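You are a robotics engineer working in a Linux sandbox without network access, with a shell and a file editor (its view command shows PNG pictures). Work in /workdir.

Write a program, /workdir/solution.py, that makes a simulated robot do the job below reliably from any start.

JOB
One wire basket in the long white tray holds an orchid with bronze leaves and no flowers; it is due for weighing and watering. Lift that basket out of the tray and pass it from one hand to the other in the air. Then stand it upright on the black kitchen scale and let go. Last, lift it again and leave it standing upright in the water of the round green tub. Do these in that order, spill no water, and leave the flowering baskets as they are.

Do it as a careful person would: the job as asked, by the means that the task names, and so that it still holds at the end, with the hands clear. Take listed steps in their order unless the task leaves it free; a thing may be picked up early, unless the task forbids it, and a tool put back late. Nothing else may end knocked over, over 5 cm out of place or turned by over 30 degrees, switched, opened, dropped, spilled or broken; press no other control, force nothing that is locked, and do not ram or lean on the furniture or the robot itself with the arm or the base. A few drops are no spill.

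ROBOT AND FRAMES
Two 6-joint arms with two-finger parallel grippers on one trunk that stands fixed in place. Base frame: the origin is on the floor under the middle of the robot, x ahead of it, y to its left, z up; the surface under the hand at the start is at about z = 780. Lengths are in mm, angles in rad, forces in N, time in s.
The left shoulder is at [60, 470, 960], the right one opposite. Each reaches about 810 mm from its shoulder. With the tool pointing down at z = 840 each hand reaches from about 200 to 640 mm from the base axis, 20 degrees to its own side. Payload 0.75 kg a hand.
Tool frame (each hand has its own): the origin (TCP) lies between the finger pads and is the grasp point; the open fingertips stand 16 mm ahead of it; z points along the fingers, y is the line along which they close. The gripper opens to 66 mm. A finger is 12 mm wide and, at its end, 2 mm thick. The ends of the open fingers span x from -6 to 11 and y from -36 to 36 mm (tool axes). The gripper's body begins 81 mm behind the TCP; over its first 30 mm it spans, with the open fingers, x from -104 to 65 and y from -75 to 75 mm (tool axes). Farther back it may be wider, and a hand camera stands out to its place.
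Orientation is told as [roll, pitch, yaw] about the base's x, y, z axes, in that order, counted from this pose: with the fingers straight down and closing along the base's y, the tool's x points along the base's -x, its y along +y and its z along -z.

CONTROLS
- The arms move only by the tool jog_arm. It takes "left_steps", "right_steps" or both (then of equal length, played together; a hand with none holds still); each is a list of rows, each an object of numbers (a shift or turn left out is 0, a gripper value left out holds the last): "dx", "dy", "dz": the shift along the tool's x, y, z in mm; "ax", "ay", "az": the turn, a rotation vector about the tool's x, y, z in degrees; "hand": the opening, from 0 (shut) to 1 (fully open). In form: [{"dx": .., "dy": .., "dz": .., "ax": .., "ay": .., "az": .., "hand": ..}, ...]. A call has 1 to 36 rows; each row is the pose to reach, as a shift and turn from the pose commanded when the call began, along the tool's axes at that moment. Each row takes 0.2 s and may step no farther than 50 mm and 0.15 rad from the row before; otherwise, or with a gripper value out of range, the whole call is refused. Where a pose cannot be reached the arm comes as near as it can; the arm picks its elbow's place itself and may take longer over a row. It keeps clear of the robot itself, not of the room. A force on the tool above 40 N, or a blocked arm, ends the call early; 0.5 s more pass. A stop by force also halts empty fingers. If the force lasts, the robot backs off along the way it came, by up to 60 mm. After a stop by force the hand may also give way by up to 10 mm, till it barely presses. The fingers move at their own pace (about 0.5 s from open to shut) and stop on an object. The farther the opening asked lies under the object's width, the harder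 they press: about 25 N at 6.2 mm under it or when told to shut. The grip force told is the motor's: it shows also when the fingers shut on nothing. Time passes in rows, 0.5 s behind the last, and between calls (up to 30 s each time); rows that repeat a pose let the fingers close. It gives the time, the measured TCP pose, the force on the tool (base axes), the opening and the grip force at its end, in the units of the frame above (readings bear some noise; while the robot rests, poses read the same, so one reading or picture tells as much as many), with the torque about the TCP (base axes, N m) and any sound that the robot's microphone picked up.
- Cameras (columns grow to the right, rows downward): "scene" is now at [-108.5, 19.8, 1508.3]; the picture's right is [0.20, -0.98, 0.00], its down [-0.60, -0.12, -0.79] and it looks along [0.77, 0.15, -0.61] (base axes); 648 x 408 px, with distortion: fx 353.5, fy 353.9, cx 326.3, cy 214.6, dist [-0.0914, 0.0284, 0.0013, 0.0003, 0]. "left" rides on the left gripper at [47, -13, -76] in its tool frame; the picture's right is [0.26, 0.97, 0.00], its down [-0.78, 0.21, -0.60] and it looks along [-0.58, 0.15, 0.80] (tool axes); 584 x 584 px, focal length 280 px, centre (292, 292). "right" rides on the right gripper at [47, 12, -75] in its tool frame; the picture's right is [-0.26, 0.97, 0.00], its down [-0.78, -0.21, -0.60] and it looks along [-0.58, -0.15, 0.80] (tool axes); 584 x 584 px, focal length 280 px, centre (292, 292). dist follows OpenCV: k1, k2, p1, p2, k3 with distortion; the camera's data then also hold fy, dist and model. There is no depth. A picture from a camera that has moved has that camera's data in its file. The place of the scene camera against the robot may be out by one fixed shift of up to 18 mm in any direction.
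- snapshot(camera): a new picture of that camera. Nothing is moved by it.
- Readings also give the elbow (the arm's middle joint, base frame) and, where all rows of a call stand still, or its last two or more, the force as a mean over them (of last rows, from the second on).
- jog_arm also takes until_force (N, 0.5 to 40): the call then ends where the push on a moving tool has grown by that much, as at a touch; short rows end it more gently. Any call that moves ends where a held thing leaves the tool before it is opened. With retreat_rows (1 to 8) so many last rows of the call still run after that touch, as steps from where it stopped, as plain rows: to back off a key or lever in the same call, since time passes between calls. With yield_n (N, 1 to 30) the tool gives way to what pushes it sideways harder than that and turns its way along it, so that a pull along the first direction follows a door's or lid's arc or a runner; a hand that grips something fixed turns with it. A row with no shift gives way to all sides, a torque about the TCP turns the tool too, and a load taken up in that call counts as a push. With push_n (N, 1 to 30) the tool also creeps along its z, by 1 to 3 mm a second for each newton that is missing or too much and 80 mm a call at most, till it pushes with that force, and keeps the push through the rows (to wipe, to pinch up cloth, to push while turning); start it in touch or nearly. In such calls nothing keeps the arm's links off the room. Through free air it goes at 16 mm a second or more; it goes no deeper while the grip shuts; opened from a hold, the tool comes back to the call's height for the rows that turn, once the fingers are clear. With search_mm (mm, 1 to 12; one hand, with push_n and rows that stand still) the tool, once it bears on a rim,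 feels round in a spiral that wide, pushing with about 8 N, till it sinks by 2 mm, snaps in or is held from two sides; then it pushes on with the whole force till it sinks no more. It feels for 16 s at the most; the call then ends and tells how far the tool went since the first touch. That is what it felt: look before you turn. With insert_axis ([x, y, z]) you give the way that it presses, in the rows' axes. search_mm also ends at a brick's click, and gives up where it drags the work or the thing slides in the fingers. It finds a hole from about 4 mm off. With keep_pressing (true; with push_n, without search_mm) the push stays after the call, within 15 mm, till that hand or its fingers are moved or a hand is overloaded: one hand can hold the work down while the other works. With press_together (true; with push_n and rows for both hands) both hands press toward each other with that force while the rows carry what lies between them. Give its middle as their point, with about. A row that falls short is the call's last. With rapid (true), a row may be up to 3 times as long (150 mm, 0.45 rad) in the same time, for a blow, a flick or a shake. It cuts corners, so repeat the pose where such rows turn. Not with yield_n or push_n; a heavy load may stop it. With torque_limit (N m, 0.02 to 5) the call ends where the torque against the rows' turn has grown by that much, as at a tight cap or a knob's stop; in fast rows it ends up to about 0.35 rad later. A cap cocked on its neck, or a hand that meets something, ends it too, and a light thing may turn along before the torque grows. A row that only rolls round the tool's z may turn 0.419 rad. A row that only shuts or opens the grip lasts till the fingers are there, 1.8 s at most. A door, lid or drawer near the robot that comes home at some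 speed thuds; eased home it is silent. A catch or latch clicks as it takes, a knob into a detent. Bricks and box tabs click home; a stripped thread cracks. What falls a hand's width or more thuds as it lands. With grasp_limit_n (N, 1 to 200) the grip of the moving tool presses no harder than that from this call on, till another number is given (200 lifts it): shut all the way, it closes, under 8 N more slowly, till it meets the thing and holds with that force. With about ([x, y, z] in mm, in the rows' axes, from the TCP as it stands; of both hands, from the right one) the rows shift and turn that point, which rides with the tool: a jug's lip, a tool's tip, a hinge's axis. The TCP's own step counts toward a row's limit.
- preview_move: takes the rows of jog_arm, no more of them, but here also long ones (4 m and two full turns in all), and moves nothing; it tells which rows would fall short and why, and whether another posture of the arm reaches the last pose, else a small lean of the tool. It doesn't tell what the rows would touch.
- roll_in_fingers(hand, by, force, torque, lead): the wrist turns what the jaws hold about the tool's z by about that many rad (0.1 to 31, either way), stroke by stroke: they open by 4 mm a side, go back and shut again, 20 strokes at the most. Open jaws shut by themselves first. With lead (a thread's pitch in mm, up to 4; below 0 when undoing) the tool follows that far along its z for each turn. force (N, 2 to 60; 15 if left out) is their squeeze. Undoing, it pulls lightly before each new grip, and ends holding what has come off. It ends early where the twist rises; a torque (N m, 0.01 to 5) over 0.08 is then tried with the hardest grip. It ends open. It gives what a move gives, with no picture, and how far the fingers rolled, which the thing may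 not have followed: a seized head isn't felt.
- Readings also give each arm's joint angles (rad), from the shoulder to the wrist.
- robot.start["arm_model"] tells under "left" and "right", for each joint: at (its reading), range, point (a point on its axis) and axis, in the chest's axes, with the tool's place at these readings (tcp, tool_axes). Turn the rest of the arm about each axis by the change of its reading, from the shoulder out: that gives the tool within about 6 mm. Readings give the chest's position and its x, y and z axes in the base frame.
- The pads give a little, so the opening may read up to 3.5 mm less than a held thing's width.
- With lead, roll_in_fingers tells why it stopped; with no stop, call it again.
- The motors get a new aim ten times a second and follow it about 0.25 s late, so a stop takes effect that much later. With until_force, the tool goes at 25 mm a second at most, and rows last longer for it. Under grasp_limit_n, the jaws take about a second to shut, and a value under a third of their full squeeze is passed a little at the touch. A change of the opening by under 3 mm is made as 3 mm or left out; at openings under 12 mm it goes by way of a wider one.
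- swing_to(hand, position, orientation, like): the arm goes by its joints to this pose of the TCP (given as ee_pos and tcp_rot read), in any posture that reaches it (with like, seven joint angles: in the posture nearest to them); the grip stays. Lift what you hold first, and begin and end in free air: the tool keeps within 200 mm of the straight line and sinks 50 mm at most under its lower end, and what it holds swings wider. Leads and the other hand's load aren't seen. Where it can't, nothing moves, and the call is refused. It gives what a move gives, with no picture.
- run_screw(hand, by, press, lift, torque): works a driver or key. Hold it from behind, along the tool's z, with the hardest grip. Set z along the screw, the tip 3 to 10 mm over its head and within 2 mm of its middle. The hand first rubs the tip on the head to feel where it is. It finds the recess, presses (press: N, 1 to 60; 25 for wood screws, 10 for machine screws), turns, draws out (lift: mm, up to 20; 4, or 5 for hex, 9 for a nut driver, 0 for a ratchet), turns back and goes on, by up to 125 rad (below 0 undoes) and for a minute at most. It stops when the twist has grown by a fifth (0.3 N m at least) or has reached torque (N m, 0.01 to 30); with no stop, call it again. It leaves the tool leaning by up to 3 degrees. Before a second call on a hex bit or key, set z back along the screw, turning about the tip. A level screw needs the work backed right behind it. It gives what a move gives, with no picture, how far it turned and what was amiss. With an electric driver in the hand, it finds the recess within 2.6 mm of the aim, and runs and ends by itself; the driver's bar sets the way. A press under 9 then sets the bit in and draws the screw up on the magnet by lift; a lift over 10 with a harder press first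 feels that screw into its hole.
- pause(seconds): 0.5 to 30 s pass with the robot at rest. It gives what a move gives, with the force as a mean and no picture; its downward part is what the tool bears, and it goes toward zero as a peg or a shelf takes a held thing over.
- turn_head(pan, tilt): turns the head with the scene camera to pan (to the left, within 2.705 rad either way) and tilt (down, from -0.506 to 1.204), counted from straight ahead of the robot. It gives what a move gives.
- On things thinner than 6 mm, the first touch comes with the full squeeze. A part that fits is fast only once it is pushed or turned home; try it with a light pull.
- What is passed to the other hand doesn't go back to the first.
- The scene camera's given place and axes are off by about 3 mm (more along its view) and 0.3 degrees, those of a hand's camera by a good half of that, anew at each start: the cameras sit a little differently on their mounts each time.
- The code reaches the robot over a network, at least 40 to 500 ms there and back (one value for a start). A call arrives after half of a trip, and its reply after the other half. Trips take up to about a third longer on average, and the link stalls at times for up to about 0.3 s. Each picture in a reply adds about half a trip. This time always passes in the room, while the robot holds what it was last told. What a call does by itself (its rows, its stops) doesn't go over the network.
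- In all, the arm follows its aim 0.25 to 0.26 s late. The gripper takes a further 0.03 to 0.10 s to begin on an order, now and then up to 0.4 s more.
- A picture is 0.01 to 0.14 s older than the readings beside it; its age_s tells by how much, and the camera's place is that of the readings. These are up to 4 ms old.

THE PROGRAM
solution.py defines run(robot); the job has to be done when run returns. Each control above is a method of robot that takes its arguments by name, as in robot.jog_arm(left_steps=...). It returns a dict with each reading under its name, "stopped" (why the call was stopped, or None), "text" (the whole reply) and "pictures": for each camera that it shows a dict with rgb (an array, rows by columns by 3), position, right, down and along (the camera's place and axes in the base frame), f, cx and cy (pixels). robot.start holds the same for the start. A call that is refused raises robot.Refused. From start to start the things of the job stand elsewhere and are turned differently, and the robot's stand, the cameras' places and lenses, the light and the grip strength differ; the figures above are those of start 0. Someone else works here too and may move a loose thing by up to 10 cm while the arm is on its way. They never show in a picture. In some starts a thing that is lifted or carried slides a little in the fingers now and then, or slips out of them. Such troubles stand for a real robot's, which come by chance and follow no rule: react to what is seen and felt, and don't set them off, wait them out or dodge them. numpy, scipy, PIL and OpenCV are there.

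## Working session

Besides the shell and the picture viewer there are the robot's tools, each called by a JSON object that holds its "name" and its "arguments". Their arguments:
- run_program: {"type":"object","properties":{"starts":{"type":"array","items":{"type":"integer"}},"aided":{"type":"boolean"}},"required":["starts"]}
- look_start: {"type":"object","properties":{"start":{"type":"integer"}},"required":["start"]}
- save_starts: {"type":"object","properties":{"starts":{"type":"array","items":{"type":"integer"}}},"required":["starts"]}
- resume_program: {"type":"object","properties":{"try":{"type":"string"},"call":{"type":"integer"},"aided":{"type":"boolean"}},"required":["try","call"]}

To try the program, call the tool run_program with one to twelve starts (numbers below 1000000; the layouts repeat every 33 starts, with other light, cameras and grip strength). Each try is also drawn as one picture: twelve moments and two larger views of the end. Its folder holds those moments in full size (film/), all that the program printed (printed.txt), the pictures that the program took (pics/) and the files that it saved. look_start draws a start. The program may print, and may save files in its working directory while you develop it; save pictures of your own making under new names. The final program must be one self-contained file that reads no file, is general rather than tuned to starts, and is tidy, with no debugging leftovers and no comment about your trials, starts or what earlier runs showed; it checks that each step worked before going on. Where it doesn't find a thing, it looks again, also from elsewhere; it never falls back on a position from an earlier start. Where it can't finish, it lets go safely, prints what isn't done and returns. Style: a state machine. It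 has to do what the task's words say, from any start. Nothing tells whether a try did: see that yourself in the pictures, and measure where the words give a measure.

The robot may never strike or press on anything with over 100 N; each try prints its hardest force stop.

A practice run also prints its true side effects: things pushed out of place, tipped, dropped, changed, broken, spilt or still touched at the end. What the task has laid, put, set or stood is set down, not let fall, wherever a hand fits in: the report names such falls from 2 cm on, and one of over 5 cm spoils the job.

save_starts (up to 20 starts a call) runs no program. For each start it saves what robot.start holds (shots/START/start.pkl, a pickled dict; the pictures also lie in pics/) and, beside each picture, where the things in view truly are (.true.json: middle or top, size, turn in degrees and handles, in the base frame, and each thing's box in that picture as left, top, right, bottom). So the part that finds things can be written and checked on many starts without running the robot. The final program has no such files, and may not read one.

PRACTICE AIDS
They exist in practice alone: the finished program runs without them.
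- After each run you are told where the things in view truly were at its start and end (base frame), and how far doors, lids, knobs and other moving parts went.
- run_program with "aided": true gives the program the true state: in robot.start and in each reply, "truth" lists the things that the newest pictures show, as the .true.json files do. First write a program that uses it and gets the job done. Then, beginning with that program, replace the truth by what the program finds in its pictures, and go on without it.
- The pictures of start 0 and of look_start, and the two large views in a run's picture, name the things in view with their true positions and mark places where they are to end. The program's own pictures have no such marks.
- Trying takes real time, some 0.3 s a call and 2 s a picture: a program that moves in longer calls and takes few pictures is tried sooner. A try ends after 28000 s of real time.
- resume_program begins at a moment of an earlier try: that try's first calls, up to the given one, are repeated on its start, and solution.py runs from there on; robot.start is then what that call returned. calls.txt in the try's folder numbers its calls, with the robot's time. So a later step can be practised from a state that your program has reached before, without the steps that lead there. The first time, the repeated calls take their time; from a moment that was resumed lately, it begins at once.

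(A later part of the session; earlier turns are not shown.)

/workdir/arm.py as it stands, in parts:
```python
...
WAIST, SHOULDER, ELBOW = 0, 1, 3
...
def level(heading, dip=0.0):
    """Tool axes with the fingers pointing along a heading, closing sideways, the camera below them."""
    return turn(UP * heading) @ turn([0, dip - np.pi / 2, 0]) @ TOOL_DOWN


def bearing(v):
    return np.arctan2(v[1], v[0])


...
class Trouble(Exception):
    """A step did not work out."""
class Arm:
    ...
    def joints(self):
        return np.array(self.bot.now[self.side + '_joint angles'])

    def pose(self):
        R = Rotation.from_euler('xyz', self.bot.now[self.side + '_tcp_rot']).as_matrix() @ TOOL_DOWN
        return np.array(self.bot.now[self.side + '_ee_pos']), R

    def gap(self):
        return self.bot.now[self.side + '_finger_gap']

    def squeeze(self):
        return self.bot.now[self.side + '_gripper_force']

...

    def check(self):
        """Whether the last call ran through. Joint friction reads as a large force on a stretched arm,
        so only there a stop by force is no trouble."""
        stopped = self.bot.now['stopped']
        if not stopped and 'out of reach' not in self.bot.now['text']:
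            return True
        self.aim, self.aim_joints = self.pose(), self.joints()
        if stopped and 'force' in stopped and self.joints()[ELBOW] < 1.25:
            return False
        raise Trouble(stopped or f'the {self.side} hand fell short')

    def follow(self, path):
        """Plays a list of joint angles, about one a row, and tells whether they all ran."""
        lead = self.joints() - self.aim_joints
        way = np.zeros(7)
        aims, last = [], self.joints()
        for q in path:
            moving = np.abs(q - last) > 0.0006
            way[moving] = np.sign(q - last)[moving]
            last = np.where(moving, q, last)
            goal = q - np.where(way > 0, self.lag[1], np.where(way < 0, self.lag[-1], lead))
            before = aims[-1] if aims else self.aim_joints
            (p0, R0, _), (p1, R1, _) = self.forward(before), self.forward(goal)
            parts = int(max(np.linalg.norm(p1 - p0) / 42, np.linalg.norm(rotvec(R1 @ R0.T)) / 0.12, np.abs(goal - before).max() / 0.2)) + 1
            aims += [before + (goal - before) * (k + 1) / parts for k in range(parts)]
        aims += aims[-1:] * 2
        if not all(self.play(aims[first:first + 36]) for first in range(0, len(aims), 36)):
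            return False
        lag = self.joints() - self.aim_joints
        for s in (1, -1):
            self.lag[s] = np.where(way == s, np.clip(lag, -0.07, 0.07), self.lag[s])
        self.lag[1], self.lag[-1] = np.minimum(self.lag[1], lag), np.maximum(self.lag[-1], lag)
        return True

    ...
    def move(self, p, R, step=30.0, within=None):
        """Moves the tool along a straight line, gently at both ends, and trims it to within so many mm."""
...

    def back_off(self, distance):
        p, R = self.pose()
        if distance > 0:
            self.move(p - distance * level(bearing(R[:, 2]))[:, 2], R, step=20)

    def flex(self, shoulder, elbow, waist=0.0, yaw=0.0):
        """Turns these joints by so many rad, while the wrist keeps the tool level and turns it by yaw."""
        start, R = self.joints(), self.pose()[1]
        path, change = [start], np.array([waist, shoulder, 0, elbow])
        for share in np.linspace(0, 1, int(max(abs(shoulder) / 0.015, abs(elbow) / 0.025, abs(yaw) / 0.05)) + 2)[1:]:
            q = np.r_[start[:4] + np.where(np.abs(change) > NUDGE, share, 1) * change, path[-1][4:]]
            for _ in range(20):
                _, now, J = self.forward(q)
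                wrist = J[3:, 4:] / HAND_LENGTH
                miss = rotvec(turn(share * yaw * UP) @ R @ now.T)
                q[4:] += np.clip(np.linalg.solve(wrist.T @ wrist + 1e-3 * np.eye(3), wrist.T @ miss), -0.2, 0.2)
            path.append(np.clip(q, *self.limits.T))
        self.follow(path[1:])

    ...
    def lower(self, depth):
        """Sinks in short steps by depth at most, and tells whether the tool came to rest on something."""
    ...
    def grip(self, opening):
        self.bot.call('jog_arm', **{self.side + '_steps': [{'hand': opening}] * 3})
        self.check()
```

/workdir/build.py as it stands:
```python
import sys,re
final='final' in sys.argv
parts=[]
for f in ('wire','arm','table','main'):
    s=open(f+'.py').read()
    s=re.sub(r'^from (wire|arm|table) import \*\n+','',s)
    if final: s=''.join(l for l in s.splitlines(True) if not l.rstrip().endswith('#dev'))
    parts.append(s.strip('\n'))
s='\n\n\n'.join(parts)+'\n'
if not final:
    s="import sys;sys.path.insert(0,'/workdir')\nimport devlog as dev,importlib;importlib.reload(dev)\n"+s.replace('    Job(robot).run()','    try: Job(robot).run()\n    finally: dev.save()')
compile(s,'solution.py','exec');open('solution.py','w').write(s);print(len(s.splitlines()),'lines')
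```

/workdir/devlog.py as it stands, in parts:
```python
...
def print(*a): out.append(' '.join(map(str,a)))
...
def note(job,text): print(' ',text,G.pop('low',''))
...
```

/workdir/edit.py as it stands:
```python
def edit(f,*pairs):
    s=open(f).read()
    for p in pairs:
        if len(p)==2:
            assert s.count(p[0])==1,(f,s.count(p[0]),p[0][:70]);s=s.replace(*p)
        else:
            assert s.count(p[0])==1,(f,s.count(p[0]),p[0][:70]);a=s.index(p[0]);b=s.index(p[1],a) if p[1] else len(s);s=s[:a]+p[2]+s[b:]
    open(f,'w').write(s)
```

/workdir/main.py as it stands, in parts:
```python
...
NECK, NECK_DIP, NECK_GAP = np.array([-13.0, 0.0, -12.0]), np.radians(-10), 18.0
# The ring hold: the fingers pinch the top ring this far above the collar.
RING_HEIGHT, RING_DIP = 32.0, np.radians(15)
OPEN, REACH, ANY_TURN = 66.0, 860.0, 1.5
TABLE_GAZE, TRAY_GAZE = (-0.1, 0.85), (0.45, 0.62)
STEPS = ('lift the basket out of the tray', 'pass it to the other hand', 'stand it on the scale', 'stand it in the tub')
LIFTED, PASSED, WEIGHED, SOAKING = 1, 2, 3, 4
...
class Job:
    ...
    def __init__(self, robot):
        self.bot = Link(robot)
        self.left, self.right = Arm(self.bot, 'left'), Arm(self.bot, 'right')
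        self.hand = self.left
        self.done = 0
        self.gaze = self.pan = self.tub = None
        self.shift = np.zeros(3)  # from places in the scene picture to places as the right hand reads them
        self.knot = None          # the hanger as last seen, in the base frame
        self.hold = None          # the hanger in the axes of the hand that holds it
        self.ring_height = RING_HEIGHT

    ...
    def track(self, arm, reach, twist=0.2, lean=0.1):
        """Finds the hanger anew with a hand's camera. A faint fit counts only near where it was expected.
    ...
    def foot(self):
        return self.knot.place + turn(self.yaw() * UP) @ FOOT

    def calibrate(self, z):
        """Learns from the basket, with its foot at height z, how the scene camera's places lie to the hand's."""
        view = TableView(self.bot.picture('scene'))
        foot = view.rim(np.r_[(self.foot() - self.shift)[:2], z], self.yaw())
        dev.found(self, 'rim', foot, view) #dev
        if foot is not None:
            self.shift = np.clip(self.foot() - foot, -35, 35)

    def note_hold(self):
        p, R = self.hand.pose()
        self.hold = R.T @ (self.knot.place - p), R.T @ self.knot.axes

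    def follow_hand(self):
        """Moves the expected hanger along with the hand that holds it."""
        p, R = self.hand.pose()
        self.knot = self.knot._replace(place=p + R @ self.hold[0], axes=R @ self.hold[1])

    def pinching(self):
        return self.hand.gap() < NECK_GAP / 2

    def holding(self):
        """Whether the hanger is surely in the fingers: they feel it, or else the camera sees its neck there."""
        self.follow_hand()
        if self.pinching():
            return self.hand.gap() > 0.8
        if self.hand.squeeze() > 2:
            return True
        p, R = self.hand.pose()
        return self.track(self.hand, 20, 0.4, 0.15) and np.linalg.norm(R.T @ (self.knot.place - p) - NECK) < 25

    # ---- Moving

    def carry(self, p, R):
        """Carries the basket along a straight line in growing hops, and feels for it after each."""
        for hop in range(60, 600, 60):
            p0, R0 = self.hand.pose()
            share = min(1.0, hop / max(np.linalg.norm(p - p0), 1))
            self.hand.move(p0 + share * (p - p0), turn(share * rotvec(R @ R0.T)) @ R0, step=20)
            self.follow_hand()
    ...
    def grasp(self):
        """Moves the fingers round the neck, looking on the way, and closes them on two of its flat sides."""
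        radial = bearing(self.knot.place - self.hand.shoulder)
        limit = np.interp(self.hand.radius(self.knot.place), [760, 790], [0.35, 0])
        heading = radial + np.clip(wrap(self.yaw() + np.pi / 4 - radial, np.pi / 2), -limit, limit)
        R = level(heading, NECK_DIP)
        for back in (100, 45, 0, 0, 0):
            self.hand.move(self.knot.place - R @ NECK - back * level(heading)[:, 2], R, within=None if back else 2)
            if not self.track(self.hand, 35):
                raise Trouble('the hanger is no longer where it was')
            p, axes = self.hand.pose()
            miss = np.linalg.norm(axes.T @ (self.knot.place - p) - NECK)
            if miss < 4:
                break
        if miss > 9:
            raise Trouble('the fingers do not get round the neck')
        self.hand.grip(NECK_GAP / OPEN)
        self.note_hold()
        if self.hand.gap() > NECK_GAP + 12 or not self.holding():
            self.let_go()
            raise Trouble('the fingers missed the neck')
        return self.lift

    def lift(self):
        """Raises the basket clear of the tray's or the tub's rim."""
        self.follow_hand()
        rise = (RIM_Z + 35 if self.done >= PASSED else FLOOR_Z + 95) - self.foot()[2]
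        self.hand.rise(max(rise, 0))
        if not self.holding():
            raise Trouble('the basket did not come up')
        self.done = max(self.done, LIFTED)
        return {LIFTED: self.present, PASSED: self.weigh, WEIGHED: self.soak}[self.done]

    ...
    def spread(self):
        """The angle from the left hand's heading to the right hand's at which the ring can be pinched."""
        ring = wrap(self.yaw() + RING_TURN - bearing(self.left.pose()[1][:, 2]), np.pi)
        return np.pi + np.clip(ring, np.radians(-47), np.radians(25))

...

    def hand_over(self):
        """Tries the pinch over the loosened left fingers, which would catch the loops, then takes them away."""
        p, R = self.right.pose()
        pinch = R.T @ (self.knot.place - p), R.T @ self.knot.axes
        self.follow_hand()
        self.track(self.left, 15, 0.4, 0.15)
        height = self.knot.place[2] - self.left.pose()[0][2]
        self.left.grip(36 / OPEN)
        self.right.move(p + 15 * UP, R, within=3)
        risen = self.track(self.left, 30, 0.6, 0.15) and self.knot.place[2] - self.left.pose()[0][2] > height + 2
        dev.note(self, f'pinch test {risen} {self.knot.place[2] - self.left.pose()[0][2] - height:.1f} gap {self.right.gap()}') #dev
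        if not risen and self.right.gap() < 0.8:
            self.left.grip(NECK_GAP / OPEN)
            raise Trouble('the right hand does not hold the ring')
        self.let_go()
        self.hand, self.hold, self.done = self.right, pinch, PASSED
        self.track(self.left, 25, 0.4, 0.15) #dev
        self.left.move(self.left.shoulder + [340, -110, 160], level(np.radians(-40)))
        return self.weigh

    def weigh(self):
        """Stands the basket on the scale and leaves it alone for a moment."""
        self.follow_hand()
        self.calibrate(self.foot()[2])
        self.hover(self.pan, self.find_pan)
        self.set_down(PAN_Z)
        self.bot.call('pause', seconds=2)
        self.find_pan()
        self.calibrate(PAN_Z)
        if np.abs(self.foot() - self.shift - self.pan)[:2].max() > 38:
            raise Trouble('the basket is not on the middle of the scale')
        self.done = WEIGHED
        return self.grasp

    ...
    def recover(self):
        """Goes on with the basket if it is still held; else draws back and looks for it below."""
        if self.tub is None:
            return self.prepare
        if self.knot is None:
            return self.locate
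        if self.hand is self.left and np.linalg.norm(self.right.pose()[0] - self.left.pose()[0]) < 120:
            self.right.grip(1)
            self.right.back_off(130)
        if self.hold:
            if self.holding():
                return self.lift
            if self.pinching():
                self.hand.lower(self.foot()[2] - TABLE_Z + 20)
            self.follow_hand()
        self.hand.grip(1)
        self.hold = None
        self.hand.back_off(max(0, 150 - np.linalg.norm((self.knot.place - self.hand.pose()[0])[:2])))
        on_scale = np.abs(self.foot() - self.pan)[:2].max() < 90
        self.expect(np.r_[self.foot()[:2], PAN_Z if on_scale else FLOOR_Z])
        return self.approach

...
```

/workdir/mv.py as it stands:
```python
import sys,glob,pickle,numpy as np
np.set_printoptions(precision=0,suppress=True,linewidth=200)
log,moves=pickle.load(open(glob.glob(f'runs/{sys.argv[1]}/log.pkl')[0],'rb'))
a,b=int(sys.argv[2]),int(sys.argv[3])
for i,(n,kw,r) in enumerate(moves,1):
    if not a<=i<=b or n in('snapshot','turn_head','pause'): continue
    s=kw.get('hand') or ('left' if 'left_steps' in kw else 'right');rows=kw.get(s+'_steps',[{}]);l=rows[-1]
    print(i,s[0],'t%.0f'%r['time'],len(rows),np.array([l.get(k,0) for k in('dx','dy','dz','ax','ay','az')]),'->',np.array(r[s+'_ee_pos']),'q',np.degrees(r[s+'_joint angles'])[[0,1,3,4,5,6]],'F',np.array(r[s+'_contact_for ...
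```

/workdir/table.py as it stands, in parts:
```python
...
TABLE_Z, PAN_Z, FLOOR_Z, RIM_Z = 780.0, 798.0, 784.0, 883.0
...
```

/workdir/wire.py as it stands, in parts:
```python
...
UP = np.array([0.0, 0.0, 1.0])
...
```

```bash
cd /workdir && python3 mv.py 014_start8 44 58; python3 mv.py 014_start8 100 110; echo; python3 mv.py 014_start6 84 92; echo; python3 mv.py 014_start10 46 70; sed -n '/== take/,/== weigh/p' runs/014_start10/dev.txt | sed 's/  */ /g'| cut -c1-200; sed -n '/== grasp/,/== soak/p' runs/014_start6/dev.txt | tail -14 | sed 's/  */ /g'| cut -c1-200
```

```text
45 r t99 4 [ 6.  2. 10.  0.  0.  0.] -> [ 346.   33. 1109.] q [ 60.   8. 100. -36.  -3.  36.] F [ -5. -12.   1.] gap 66.1  
47 r t102 3 [0 0 0 0 0 0] -> [ 352.   30. 1110.] q [ 59.   8.  99. -30.  -3.  30.] F [-2. -9. -0.] gap 2.2  
49 l t106 3 [0 0 0 0 0 0] -> [ 388.   29. 1064.] q [ 44.  17. 115. -33. -58.  24.] F [-2.  1. -1.] gap 36.4  
50 r t108 9 [-29.  -9. -12.   1.  -2.   0.] -> [ 353.   31. 1112.] q [ 59.   8.  98. -60.  -1.  60.] F [ 5.  4. -6.] gap 2.2  
51 r t110 6 [-11.  -2.  -5.   0.  -1.  -0.] -> [ 353.   30. 1121.] q [ 59.   7.  98. -80.  -1.  80.] F [ 3.  6. -6.] gap 2.2  
52 r t112 4 [-4. -1. -2.  0. -0. -0.] -> [ 354.   29. 1123.] q [  59.    7.   98. -101.   -2.  101.] F [-1.  4. -5.] gap 2.2  
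53 r t114 8 [-8.  7. -0. -1. -2.  0.] -> [ 352.   31. 1129.] q [  59.    7.   97. -112.   -2.  111.] F [-2. -3. -7.] gap 2.2  
54 r t116 4 [16. -1. -0.  1.  2.  0.] -> [ 351.   30. 1128.] q [  59.    7.   98. -107.   -1.  107.] F [-3. -2. -1.] gap 2.2 stopped in row 4 (left hand): the held thing lef 
55 r t118 3 [0 0 0 0 0 0] -> [ 351.   30. 1128.] q [  59.    7.   97. -107.   -1.  107.] F [-2. -2.  1.] gap 66.1  
56 r t124 25 [  15.    0. -142.   -0.   -1.   -0.] -> [ 282.  -92. 1146.] q [ 59. -20. 124. -74.  -2.  74.] F [4. 9. 0.] gap 66.1  
58 l t127 4 [-44.  -3.   3.   0.  -2.   1.] -> [ 389.   32. 1091.] q [ 44.  14. 114. -34. -54.  27.] F [  0.   1. -15.] gap 35.6  
100 r t196 3 [0 0 0 0 0 0] -> [ 346.   40. 1092.] q [ 60.  10. 100. -20.  -5.  19.] F [0. 0. 4.] gap 4.5  
102 l t199 3 [0 0 0 0 0 0] -> [ 390.   30. 1060.] q [ 44.  17. 115. -32. -57.  25.] F [-1.  0.  0.] gap 37.0  
103 r t201 4 [-33.  -1. -11.  -0.  -2.  -0.] -> [ 345.   40. 1092.] q [ 60.  10.  99. -35.  -3.  34.] F [ 3. -2. -8.] gap 3.9  
104 r t202 3 [-14.  -0.  -5.  -0.  -1.   1.] -> [ 346.   41. 1095.] q [ 60.  10.  98. -44.  -2.  43.] F [  4.  -4. -13.] gap 3.9  
105 r t204 3 [-12.  -1.  -5.   0.  -2.  -1.] -> [ 346.   42. 1097.] q [ 60.  10.  98. -48.  -3.  47.] F [  5.   2. -12.] gap 3.9  
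106 r t205 3 [-9. -1. -5.  0. -1.  1.] -> [ 346.   42. 1099.] q [ 60.  10.  98. -46.  -3.  44.] F [  9.   8. -16.] gap 3.9  
107 r t206 3 [ 8.  3. -5. -0.  1.  0.] -> [ 345.   40. 1100.] q [ 60.   9.  99. -39.  -3.  38.] F [-0. -6. -1.] gap 3.9 stopped in row 3 (right hand): the force on the  
108 r t209 3 [0 0 0 0 0 0] -> [ 345.   40. 1100.] q [ 60.   9.  99. -40.  -3.  39.] F [-2. -6. -0.] gap 66.1  
109 r t212 14 [   9.    0. -145.   -0.   -4.    1.] -> [ 279.  -82. 1126.] q [ 59. -18. 126. -22.  -7.  22.] F [ 5. 11.  3.] gap 66.1  
110 l t214 5 [-58.   3.   4.  -0.  -3.  -0.] -> [ 396.   35. 1102.] q [ 43.  13. 113. -34. -54.  30.] F [  2.   0. -13.] gap 37.5  

84 r t126 3 [ 3.  4. -7. -0. -0.  0.] -> [ 388.   67. 1006.] q [ 67.  36.  96.  33. -57. -25.] F [ 8. 18. -8.] gap 65.9  
86 r t129 3 [0 0 0 0 0 0] -> [ 387.   67. 1006.] q [ 67.  36.  96.  33. -58. -24.] F [ 8. 14. -2.] gap 19.4  
87 r t132 11 [-126.   -0.   24.    1.   -0.    0.] -> [ 386.   65. 1117.] q [ 67.  24.  91.  43. -44. -39.] F [-0.  2. -2.] gap 17.8 stopped in row 10 (right hand): the held thing l 
88 r t133 4 [-47.  -6.  -1.   1.  -3.   2.] -> [ 386.   61. 1134.] q [ 67.  22.  91.  45. -43. -40.] F [ -1.   2. -13.] gap 17.8  
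89 r t136 7 [  6. -58. -18.  -0.   1.  -0.] -> [ 409.    6. 1131.] q [ 61.  15. 102.  35. -43. -30.] F [ 9. 20. -8.] gap 17.8  
90 r t138 11 [  -8. -114.  -28.   -0.   -0.   -1.] -> [ 460. -105. 1133.] q [ 45.   5. 115.  10. -41.  -7.] F [ 10.  12. -10.] gap 17.8  
91 r t140 7 [ -8. -59. -12.  -0.  -1.  -1.] -> [ 487. -160. 1138.] q [ 35.   3. 118.  -5. -42.   5.] F [16. 12. -7.] gap 17.8  
92 r t141 3 [ 6. -0. -1. -0.  1.  0.] -> [ 488. -160. 1134.] q [ 35.   3. 118.  -5. -41.   5.] F [ 14.  11. -10.] gap 17.8  

47 l t82 3 [0 0 0 0 0 0] -> [ 382.   34. 1064.] q [ 44.  16. 117. -32. -58.  23.] F [-2.  1. -1.] gap 36.4  
48 r t83 4 [-22.  -0.  -5.   0.  -1.  -1.] -> [ 402.   56. 1109.] q [  55.   17.   86. -122.   -8.  119.] F [-0.  2. -7.] gap 2.0  
49 r t84 3 [-10.   1.  -3.  -0.  -1.   0.] -> [ 400.   58. 1115.] q [  55.   17.   85. -119.   -8.  116.] F [-1.  4. -8.] gap 2.0  
50 r t85 3 [ 7. -1. -2.  0.  1.  0.] -> [ 400.   56. 1116.] q [  55.   16.   86. -119.   -8.  117.] F [12. 16. -7.] gap 2.0  
51 r t86 3 [-11.   1.  -1.  -0.  -1.  -0.] -> [ 400.   56. 1118.] q [  55.   16.   85. -122.   -8.  120.] F [ 0.  2. -9.] gap 2.0  
53 l t89 3 [0 0 0 0 0 0] -> [ 384.   34. 1065.] q [ 44.  16. 117. -32. -58.  23.] F [ 2. -1. -0.] gap 66.0  
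54 l t92 10 [ -32.   -2. -110.   -0.   -1.    1.] -> [ 347.  140. 1073.] q [ 33.   1. 137. -41. -68.  26.] F [ 9. -8. -6.] gap 66.0  
56 l t94 13 [ -87.  122. -172.  -30.   11.    4.] -> [ 347.  142. 1074.] q [ 33.   1. 137. -41. -68.  26.] F [-2.  1.  1.] gap 66.0 stopped in row 1 (right hand): the held thing le 
57 r t95 4 [32.  2. 11.  0.  2.  1.] -> [ 398.   57. 1110.] q [  55.   17.   87. -109.   -7.  107.] F [0. 0. 2.] gap 0.0  
58 r t96 2 [ 6. -1. -1.  0. -1. -1.] -> [ 398.   56. 1103.] q [ 55.  17.  89. -79.  -6.  76.] F [2. 3. 1.] gap 0.0  
59 r t97 2 [ 6. -0.  1.  0. -0. -0.] -> [ 398.   54. 1100.] q [ 55.  17.  89. -70.  -6.  68.] F [-1.  3.  2.] gap 0.0  
60 r t98 2 [ 6. -0.  1.  0. -0. -0.] -> [ 398.   55. 1094.] q [ 55.  17.  90. -62.  -7.  60.] F [-1.  3.  3.] gap 0.0  
61 r t99 2 [ 6. -0.  1.  0. -0. -0.] -> [ 398.   55. 1088.] q [ 55.  17.  91. -54.  -7.  52.] F [-0.  2.  4.] gap 0.0  
62 r t100 2 [ 6. -0.  1.  0. -0. -0.] -> [ 398.   55. 1081.] q [ 55.  18.  92. -49.  -8.  46.] F [-1.  3.  4.] gap 0.0  
63 r t101 2 [ 6. -0.  1.  0. -0. -0.] -> [ 398.   55. 1075.] q [ 55.  18.  92. -44.  -9.  42.] F [-1.  4.  4.] gap 0.0  
64 r t102 2 [ 6. -0.  1.  0. -0. -0.] -> [ 399.   56. 1068.] q [ 55.  19.  93. -40.  -9.  37.] F [-0.  4.  5.] gap 0.0  
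65 r t103 2 [ 6. -0.  1.  0. -0. -0.] -> [ 398.   55. 1064.] q [ 55.  19.  93. -37. -10.  34.] F [1. 3. 5.] gap 0.0  
66 r t104 2 [ 6. -0.  1.  0. -0. -0.] -> [ 398.   55. 1058.] q [ 55.  19.  94. -34. -11.  31.] F [-0.  2.  6.] gap 0.0  
67 r t105 2 [ 6. -0.  1.  0. -0. -0.] -> [ 398.   54. 1051.] q [ 55.  20.  94. -31. -12.  28.] F [1. 3. 6.] gap 0.0  
68 r t106 2 [ 6. -0.  1.  0. -0. -0.] -> [ 398.   55. 1046.] q [ 55.  20.  95. -30. -12.  27.] F [1. 4. 5.] gap 0.0  
69 r t106 2 [ 6. -0.  1.  0. -0. -0.] -> [ 399.   55. 1039.] q [ 55.  21.  95. -28. -13.  25.] F [0. 4. 6.] gap 0.0  
70 r t107 2 [ 6. -0.  1.  0. -0. -0.] -> [ 399.   55. 1032.] q [ 55.  21.  96. -26. -14.  23.] F [1. 5. 6.] gap 0.0  
== take t=62 call 32 gaps 20.1 66.0 N 7.1 0.1
 [8] R ok 0.61 27 [ 395.5 50. 1075.8] d18 tool [ -0.1 -17.1 151.8] yaw 67 up [-7. 2.] head 62 gap 66.0 TRUE [ 395. 53. 1079.] yaw 67 tilt 3 foot 852
 [9] R ok 0.58 23 [ 397.7 51.7 1074.5] d3 tool [11.1 -6.6 80. ] yaw 67 up [-7.4 1.2] head 62 gap 66.0 TRUE [ 395. 54. 1078.] yaw 67 tilt 3 foot 851
 [10] R ok 0.56 19 [ 399.4 52.4 1074.7] d2 tool [21.7 -6.4 41.2] yaw 68 up [-7.2 1.6] head 62 gap 66.0 TRUE [ 395. 54. 1078.] yaw 67 tilt 3 foot 851
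 [11] R ok 0.56 16 [ 400.8 53.6 1074.6] d2 tool [30.6 -4.9 6.1] yaw 67 up [-7.2 1.2] head 62 gap 66.0 TRUE [ 395. 54. 1077.] yaw 67 tilt 3 foot 850
 [12] R ok 0.54 15 [ 401.3 53.6 1074.1] d1 tool [30.6 -3. 5.3] yaw 66 up [-7. 1.] head 62 gap 66.0 TRUE [ 395. 54. 1076.] yaw 67 tilt 3 foot 849
== hand_over t=79 call 45 gaps 20.2 2.4 N 7.7 25.0
 [13] L ok 0.43 8 [ 380. 48.5 1080.2] d3 tool [-18.7 2.7 -11.4] yaw 65 up [-1. -4.5] head -71 gap 20.2 TRUE [ 395. 53. 1075.] yaw 69 tilt 4 foot 847
 [14] L ok 0.31 5 [ 378.6 49.4 1087.7] d8 tool [-25.7 1.3 -11.8] yaw 87 up [ 8.9 -12.7] head -71 gap 36.4 TRUE [ 396. 52. 1088.] yaw 74 tilt 5 foot 859
 pinch test True 6.8 gap 2.0 
 [15] L ok 0.60 29 [ 371.4 46.9 1094.7] d10 tool [-2.8 -7.9 98.7] yaw 72 up [-0.1 -5.3] head -71 gap 66.0 TRUE [ 395. 53. 1093.] yaw 75 tilt 7 foot 863
!! 56 jog_arm stopped in row 1 (right hand): the held thing left the tool; the commanded pose is now the []
 TROUBLE stopped in row 1 (right hand): the held thing left the tool; the commanded pose is now the measured one 
== recover t=94 call 56 gaps 66.0 0.0 N 0.1 19.5
== approach t=116 call 76 gaps 66.0 65.6 N 0.1 0.1
 [16] R ok 0.84 5 [ 413.9 95.9 1010.5] d50 tool [ 35.7 18.9 204.1] yaw 38 up [-5.1 3.7] head 56 gap 65.6 TRUE [ 415. 99. 1021.] yaw 38 tilt 0 foot 798
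== grasp t=118 call 78 gaps 66.0 65.6 N 0.0 0.1
 [17] R ok 0.78 6 [ 414.9 101.1 1013.9] d6 tool [-6.9 -2.1 94.7] yaw 38 up [-6.1 2. ] head 79 gap 65.6 TRUE [ 415. 99. 1021.] yaw 38 tilt 0 foot 798
 [18] R ok 0.73 32 [ 415.1 102.2 1014.8] d1 tool [-7.1 1.3 35.4] yaw 38 up [-6.3 1.8] head 78 gap 65.6 TRUE [ 415. 99. 1021.] yaw 38 tilt 0 foot 798
 [19] R ok 0.66 24 [ 414.9 102.5 1015.8] d1 tool [-14. -0.9 -11.7] yaw 37 up [-5.6 1. ] head 78 gap 65.6 TRUE [ 415. 99. 1021.] yaw 38 tilt 0 foot 798
== lift t=132 call 86 gaps 66.0 20.6 N 0.1 9.6
== weigh t=136 call 88 gaps 66.0 20.4 N 0.1 9.3
 [19] found scale [383. 85. 798.] 0.72 err [ 5. 15.] TRUE [ 370. 73. 1021.] yaw -105 tilt 0 foot 798
 [20] found rim [377.5 85. 798. ] 0.41 err [-1.5 11. ] TRUE [ 370. 73. 1021.] yaw -105 tilt 0 foot 798
== grasp t=113 call 74 gaps 65.8 65.9 N 0.0 0.1
 [21] R ok 0.82 37 [ 378.5 55.7 1014.3] d8 tool [17.8 -6.2 88.4] yaw -108 up [ 1.2 -2.1] head 40 gap 65.9 TRUE [ 370. 73. 1021.] yaw -105 tilt 0 foot 798
 [22] R ok 0.82 40 [ 378.1 57.2 1015. ] d2 tool [-9.7 0.6 31.9] yaw -107 up [ 1. -2.3] head 39 gap 65.9 TRUE [ 370. 73. 1021.] yaw -105 tilt 0 foot 798
 [23] R ok 0.70 30 [ 380.9 59.7 1020.7] d7 tool [-19.4 -0.9 -8.1] yaw -106 up [ 1.3 -2.2] head 40 gap 65.9 TRUE [ 370. 73. 1021.] yaw -105 tilt 0 foot 798
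 [24] R ok 0.71 28 [ 377.1 58.5 1014.9] d7 tool [ -9.5 1. -17.8] yaw -106 up [ 1.4 -2.3] head 39 gap 65.9 TRUE [ 370. 73. 1021.] yaw -105 tilt 0 foot 798
 [25] R ok 0.72 30 [ 378.7 58.7 1017.1] d3 tool [-13.3 -1. -10.1] yaw -106 up [ 1.2 -2.4] head 39 gap 65.9 TRUE [ 370. 73. 1021.] yaw -105 tilt 0 foot 798
== lift t=129 call 86 gaps 65.8 19.4 N 0.1 8.1
!! 87 jog_arm stopped in row 10 (right hand): the held thing left the tool; the commanded pose is now th []
 TROUBLE stopped in row 10 (right hand): the held thing left the tool; the commanded pose is now the measured one 
== recover t=132 call 87 gaps 65.8 17.8 N 0.1 25.9
== lift t=132 call 87 gaps 65.8 17.8 N 0.1 25.9
== soak t=133 call 88 gaps 65.8 17.8 N 0.0 26.2
```

```bash
cd /workdir && python3 - <<'E'
import pickle
for run,idx in (('014_start6',(86,87,88)),('014_start10',(54,56,57)),('014_start8',(54,))):
    log,moves=pickle.load(open(f'runs/{run}/log.pkl','rb'))
    for i in idx:
        n,kw,r=moves[i-1]
        t=r['text'].split('\n')
        print(run,i,[l[:200] for l in t if any(w in l for w in('stopped','finger_gap','gripper_force','sound'))], [k for k in r if 'sound' in k])
E
sed -n '/== soak/,$p' runs/014_start6/dev.txt | sed 's/  */ /g'| cut -c1-200; ls runs/014_start10 runs/014_start10/film; sed -n 52,58p runs/014_start10/calls.txt | cut -c1-200
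```

```text
014_start6 86 ['left_finger_gap: 65.8', 'left_gripper_force: 0.1', 'right_finger_gap: 19.4', 'right_gripper_force: 8.1'] []
014_start6 87 ['left_finger_gap: 65.8', 'left_gripper_force: 0.1', 'right_finger_gap: 17.8', 'right_gripper_force: 25.9', 'stopped in row 10 (right hand): the held thing left the tool; the commanded pose is now the measured one'] []
014_start6 88 ['left_finger_gap: 65.8', 'left_gripper_force: 0.0', 'right_finger_gap: 17.8', 'right_gripper_force: 26.2'] []
014_start10 54 ['left_finger_gap: 66.0', 'left_gripper_force: 0.1', 'right_finger_gap: 2.0', 'right_gripper_force: 24.9'] []
014_start10 56 ['left_finger_gap: 66.0', 'left_gripper_force: 0.1', 'right_finger_gap: 0.0', 'right_gripper_force: 19.5', 'stopped in row 1 (right hand): the held thing left the tool; the commanded pose is now the measured one'] []
014_start10 57 ['left_finger_gap: 66.0', 'left_gripper_force: 0.1', 'right_finger_gap: 0.0', 'right_gripper_force: 19.1'] []
014_start8 54 ['left_finger_gap: 35.6', 'left_gripper_force: 2.0', 'right_finger_gap: 2.2', 'right_gripper_force: 33.4', 'stopped in row 4 (left hand): the held thing left the tool; the commanded pose is now the measured one'] []
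== soak t=133 call 88 gaps 65.8 17.8 N 0.0 26.2
 [26] found tub [ 482.5 -137.5 784. ] 0.60 0.74 err [ 2.5 12.5] TRUE [ 478. -155. 1148.] yaw -100 tilt 5 foot 919
 touched True at 0.5 shift [ 3.5 -27.7 -1.6] 5 4 7 6 6 6 6 6 7 6 6 6 5 6 6 6 6 6 6 5 6 5 4 1 0
 [27] R ok 0.91 44 [ 486.5 -171.4 1004.1] d8 tool [ 22.6 -12.5 95.9] yaw -100 up [ 0.8 -2.4] head 38 gap 65.6 TRUE [ 483. -152. 1007.] yaw -97 tilt 0 foot 784
== finish t=173 call 123 gaps 65.8 65.6 N 0.1 0.0
 [28] found tub [ 485. -140. 784.] 0.65 0.50 err [ 5. 10.] TRUE [ 483. -152. 1007.] yaw -97 tilt 0 foot 784
 off the middle [ 6.8 -1.9 -1.3] 
runs/014_start10:
calls.txt
dev.txt
film
film.png
log.pkl
pics
printed.txt
solution.py

runs/014_start10/film:
00_0s.png
01_7s.png
02_34s.png
03_53s.png
04_72s.png
05_92s.png
06_116s.png
07_136s.png
08_160s.png
09_173s.png
10_216s.png
11_228s.png
52 86.5 s snapshot
53 89.1 s jog_arm
54 91.7 s jog_arm
55 91.7 s snapshot
56 93.7 s jog_arm
57 95.0 s jog_arm
58 96.0 s jog_arm
```

View /workdir/runs/014_start10/film.png

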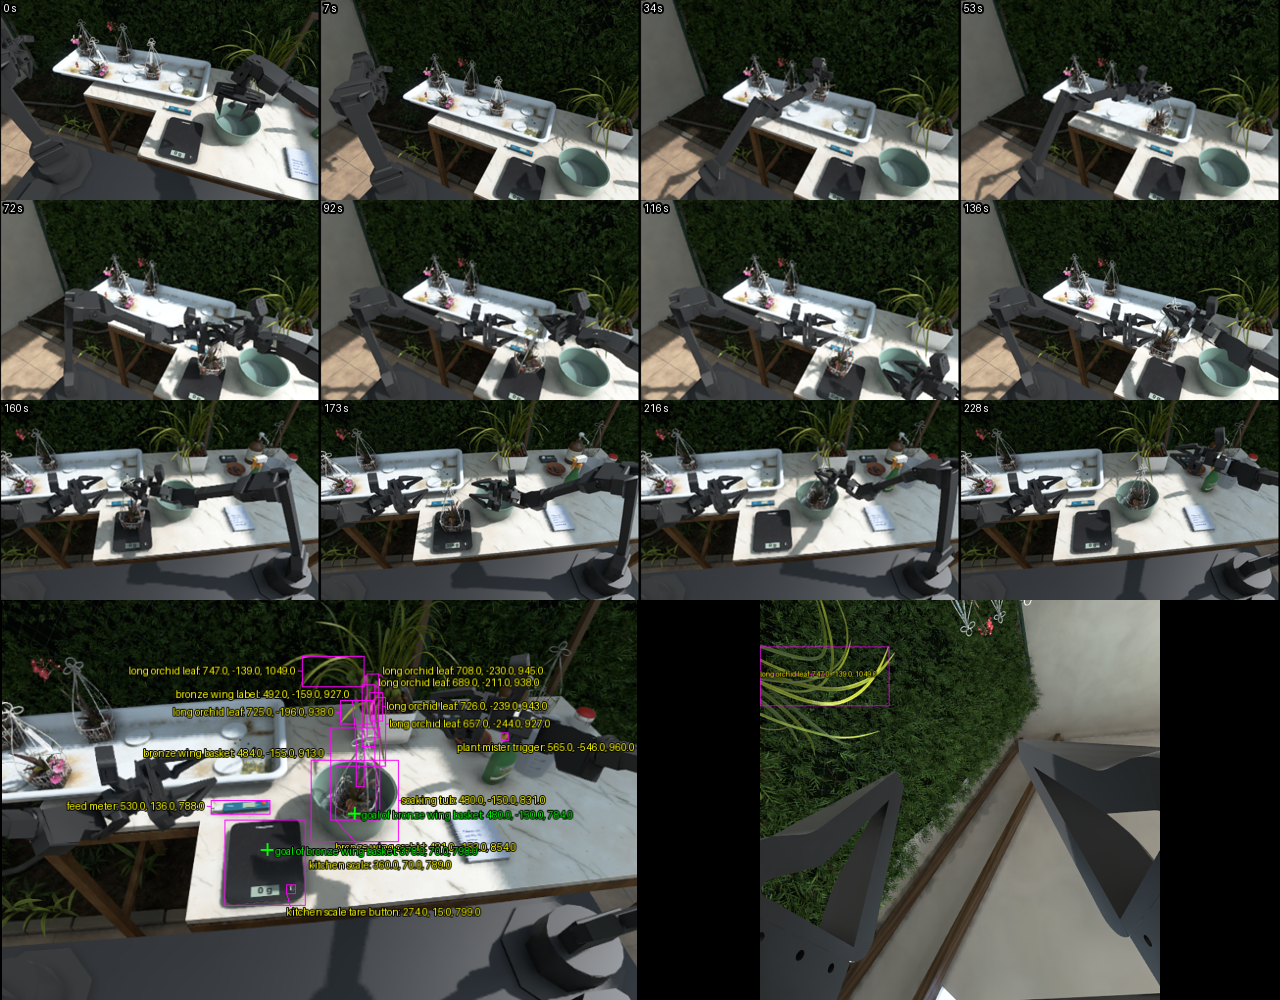

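```bash
cd /workdir && python3 - <<'E'
import pickle,glob,numpy as np
np.set_printoptions(precision=0,suppress=True,linewidth=200)
for d in sorted(glob.glob('runs/01[1-4]_*')):
    try: log,moves=pickle.load(open(d+'/log.pkl','rb'))
    except Exception as e: print(d,e);continue
    P=[]
    for l in log:
        if l['tag'] in('lift','present','take','fold'): break
        b=[t for t in l['truth'] or [] if t['name']=='bronze wing basket']
        if b: P.append(b[0]['handles'][0])
    tk=[l for l in log if l['tag']=='take']
    print(d,np.array(P[0]),np.array(P[-1])-P[0],'R q',np.degrees(tk[-1]['r']['right_joint angles']) if tk else '','L q',np.degrees(tk[-1]['r']['left_joint angles']) if tk else '')
s=pickle.load(open('shots/0/start.pkl','rb'))
print(np.degrees(s['arm_model']['left']['range']).T)
E
```

```text
runs/011_start0 [ 766.  220. 1007.] [0. 0. 0.] R q  L q 
runs/011_start7 [ 675.  236. 1007.] [0. 0. 0.] R q [  39.   24.    0.   76. -102.  -63.   86.] L q [ 35.  28.   0.  94. -67. -75.  53.]
runs/012_start0 [ 766.  220. 1007.] [0. 0. 0.] R q [  34.   45.    0.   41. -108.  -70.  101.] L q [ 32.  36.   0.  82. -71. -78.  58.]
runs/012_start3 [ 775.  319. 1007.] [0. 0. 0.] R q [ 44.  16.   0.  88. -94. -22.  88.] L q [ 43.  24.   0. 104. -30. -53.  23.]
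runs/012_start9 [ 669.  275. 1007.] [0. 0. 0.] R q [ 51.   9.   0.  99. -80. -15.  75.] L q [ 49.  19.   0. 113. -22. -53.  16.]
runs/013_start1 [ 762.  301. 1007.] [0. 0. 0.] R q [  45.   22.    0.   80. -100.  -52.   86.] L q [ 34.  29.   0.  94. -72. -81.  54.]
runs/013_start2 [ 778.  396. 1007.] [0. 0. 0.] R q [ 45.  22.   0.  81. -99. -52.  85.] L q [ 34.  30.   0.  93. -72. -81.  55.]
runs/013_start4 [ 740.  280. 1007.] [0. 0. 0.] R q [  57.   18.    0.   85. -111.   -6.  109.] L q [ 43.  16.   0. 116. -33. -58.  24.]
runs/013_start5 [ 741.  351. 1007.] [0. 0. 0.] R q [  43.   25.    0.   73. -103.  -54.   91.] L q [ 33.  29.   0.  94. -73. -83.  54.]
runs/014_start10 [ 777.  358. 1007.] [0. 0. 0.] R q [  55.   17.    0.   87. -101.   -7.  100.] L q [ 44.  16.   0. 117. -32. -58.  23.]
runs/014_start11 [ 719.  291. 1007.] [0. 0. 0.] R q [ 47.   6.   0. 103. -76. -15.  72.] L q [ 47.  23.   0. 105. -31. -53.  24.]
runs/014_start12 [ 768.  259. 1007.] [0. 0. 0.] R q [ 50.  14.   0.  91. -88. -12.  84.] L q [ 45.  24.   0. 103. -33. -52.  26.]
runs/014_start13 [ 745.  281. 1007.] [0. 0. 0.] R q [ 37.  17.   0.  88. -99. -58.  82.] L q [ 37.  36.   0.  81. -72. -78.  59.]
runs/014_start6 [ 754.  363. 1007.] [0. 0. 0.] R q [  56.   15.    0.   88. -105.   -6.  103.] L q [ 43.  15.   0. 117. -33. -58.  23.]
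runs/014_start8 [ 789.  370. 1007.] [0. 0. 0.] R q [ 61.  10.   0. 100. -20.  -4.  20.] L q [ 44.  17.   0. 115. -32. -58.  25.]
[[-175. -104.    0.    2. -175. -105. -175.]
 [ 175.   70.    0.  178.  175.  126.  175.]]
```

```bash
cd /workdir && python3 - <<'E'
from edit import edit
edit('arm.py',
('    def check(self):','    def follow','''    def check(self):
        """Whether the last call ran through. Two stops are no trouble for this arm: one for the other hand's load,
        and one by force while it is stretched, because joint friction reads as a large force there."""
        stopped = self.bot.now['stopped'] or ''
        if not stopped and 'out of reach' not in self.bot.now['text']:
            return True
        self.aim, self.aim_joints = self.pose(), self.joints()
        if 'left the tool' in stopped and f'{self.side} hand' not in stopped:
            return False
        if 'force' in stopped and self.joints()[ELBOW] < 1.25:
            return False
        raise Trouble(stopped or f'the {self.side} hand fell short')

'''))
edit('main.py',
('    def note_hold(self):','    def follow_hand','''    def in_axes(self, arm):
        """The hanger's place and axes as seen from a hand."""
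        p, R = arm.pose()
        return R.T @ (self.knot.place - p), R.T @ self.knot.axes

'''),
('    def pinching(self):','    # ---- Moving','''    def holds(self, arm, hold):
        """Whether a hand still has the hanger: its fingers feel it, or else its camera sees it in its place."""
        p, R = arm.pose()
        self.knot = self.knot._replace(place=p + R @ hold[0], axes=R @ hold[1])
        pinching = arm.gap() < NECK_GAP / 2
        if arm.gap() > 0.8 if pinching else arm.squeeze() > 2:
            return True
        seen = self.track(arm, 25, 0.4, 0.15)
        return seen and np.linalg.norm(self.in_axes(arm)[0] - hold[0]) < (12 if pinching else 25)

    def holding(self):
        return self.holds(self.hand, self.hold)

'''),
('''            self.follow_hand()
            if not self.pinching() and not self.holding():
''','''            if not self.holding():
'''),
('''        self.hand.grip(NECK_GAP / OPEN)
        self.note_hold()
''','''        self.hand.grip(NECK_GAP / OPEN)
        self.hold = self.in_axes(self.hand)
'''),
('''            self.note_hold()
        R = level(-self.spread() / 2 - 0.08, NECK_DIP)
''','''            self.hold = self.in_axes(self.left)
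        R = level(max(self.spread() / 2 - 0.08, TAKING_HEADING) - self.spread(), NECK_DIP)
'''),
("RING_HEIGHT, RING_DIP = 32.0, np.radians(15)\n","RING_HEIGHT, RING_DIP = 32.0, np.radians(15)\n# The right hand takes the ring from no smaller heading, so that its wrist stays bent.\nTAKING_HEADING = np.radians(80)\n"),
('    def hand_over(self):','    def weigh','''    def hand_over(self):
        """Tries the pinch over the loosened left fingers, which would catch the loops, then takes them away."""
        (p, R), pinch = self.right.pose(), self.in_axes(self.right)
        self.left.grip(36 / OPEN)
        self.right.move(p + 22 * UP, R, within=8)
        self.holds(self.right, pinch); self.track(self.right, 25, 0.4, 0.15); dev.note(self, f'pinch {pinch[0]} now {self.in_axes(self.right)[0]} gap {self.right.gap()}') #dev
        if not self.holds(self.right, pinch):
            self.left.grip(NECK_GAP / OPEN)
            raise Trouble('the right hand does not hold the ring')
        self.hand, self.hold, self.done = self.right, pinch, PASSED
        return self.withdraw

    def withdraw(self):
        """Takes the left hand out of the way."""
        self.left.grip(1)
        self.left.back_off(110)
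        self.left.move(self.left.shoulder + [340, -110, 160], level(np.radians(-40)))
        self.withdrawn = True
        return self.weigh

'''),
('''        self.follow_hand()
        self.calibrate(self.foot()[2])
''','''        if not self.holding():
            raise Trouble('the basket slipped out')
        self.calibrate(self.foot()[2])
'''),
("        self.done = 0\n","        self.done, self.withdrawn = 0, False\n"),
('''        if self.hold:
            if self.holding():
                return self.lift
            if self.pinching():
                self.hand.lower(self.foot()[2] - TABLE_Z + 20)
            self.follow_hand()
''','''        if self.done >= PASSED and not self.withdrawn:
            return self.withdraw
        if self.hold:
            if self.holding():
                return self.lift
            self.follow_hand()
'''),
("        rise = (RIM_Z + 35 if self.done >= PASSED else FLOOR_Z + 95) - self.foot()[2]\n",
 "        by_the_tub = self.done == WEIGHED or np.linalg.norm((self.foot() - self.tub)[:2]) < 170\n        rise = (RIM_Z + 35 if by_the_tub else FLOOR_Z + 95) - self.foot()[2]\n"),
('''        p, R = self.hand.pose()
        self.knot = self.knot._replace(place=p + R @ self.hold[0], axes=R @ self.hold[1])
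''','''        self.place_in(self.hand, self.hold)
'''),
('''        p, R = arm.pose()
        self.knot = self.knot._replace(place=p + R @ hold[0], axes=R @ hold[1])
''','''        self.place_in(arm, hold)
'''),
('    def follow_hand(self):','''    def place_in(self, arm, hold):
        p, R = arm.pose()
        self.knot = self.knot._replace(place=p + R @ hold[0], axes=R @ hold[1])

    def follow_hand(self):'''),
)
E
python3 build.py; grep -n "note_hold\|pinching" main.py
```

```text
974 lines
159:        pinching = arm.gap() < NECK_GAP / 2
160:        if arm.gap() > 0.8 if pinching else arm.squeeze() > 2:
163:        return seen and np.linalg.norm(self.in_axes(arm)[0] - hold[0]) < (12 if pinching else 25)
```

```bash
cd /workdir && python3 - <<'E'
from edit import edit
edit('main.py',
('    def withdraw(self):','    def weigh','''    def withdraw(self):
        """Takes the left hand out of the way."""
        self.left.grip(1)
        while self.way_out:
            self.left.move(*self.way_out[0], step=25)
            del self.way_out[0]
        return self.weigh

'''),
('''        self.hand, self.hold, self.done = self.right, pinch, PASSED
''','''        self.hand, self.hold, self.done = self.right, pinch, PASSED
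        self.way_out = [self.left.behind(110), (self.left.shoulder + [340, -110, 160], level(np.radians(-40)))]
'''),
("        self.done, self.withdrawn = 0, False\n","        self.done = 0\n        self.way_out = []         # the poses that the left hand has yet to pass once it has handed over\n"),
("        if self.done >= PASSED and not self.withdrawn:\n","        if self.way_out:\n"),
("        seen = self.track(arm, 25, 0.4, 0.15)\n","        seen = self.track(arm, 35 if pinching else 20, 0.4, 0.15)\n"),
("self.holds(self.right, pinch); self.track(self.right, 25, 0.4, 0.15);","self.place_in(self.right, pinch); self.track(self.right, 35, 0.4, 0.15);"),
)
edit('arm.py',
('    def back_off(self','    def flex','''    def behind(self, distance):
        """The pose that lies level behind the present one."""
        p, R = self.pose()
        return p - distance * level(bearing(R[:, 2]))[:, 2], R

    def back_off(self, distance):
        if distance > 0:
            self.move(*self.behind(distance), step=20)

'''))
E
python3 build.py
```

```text
980 lines
```

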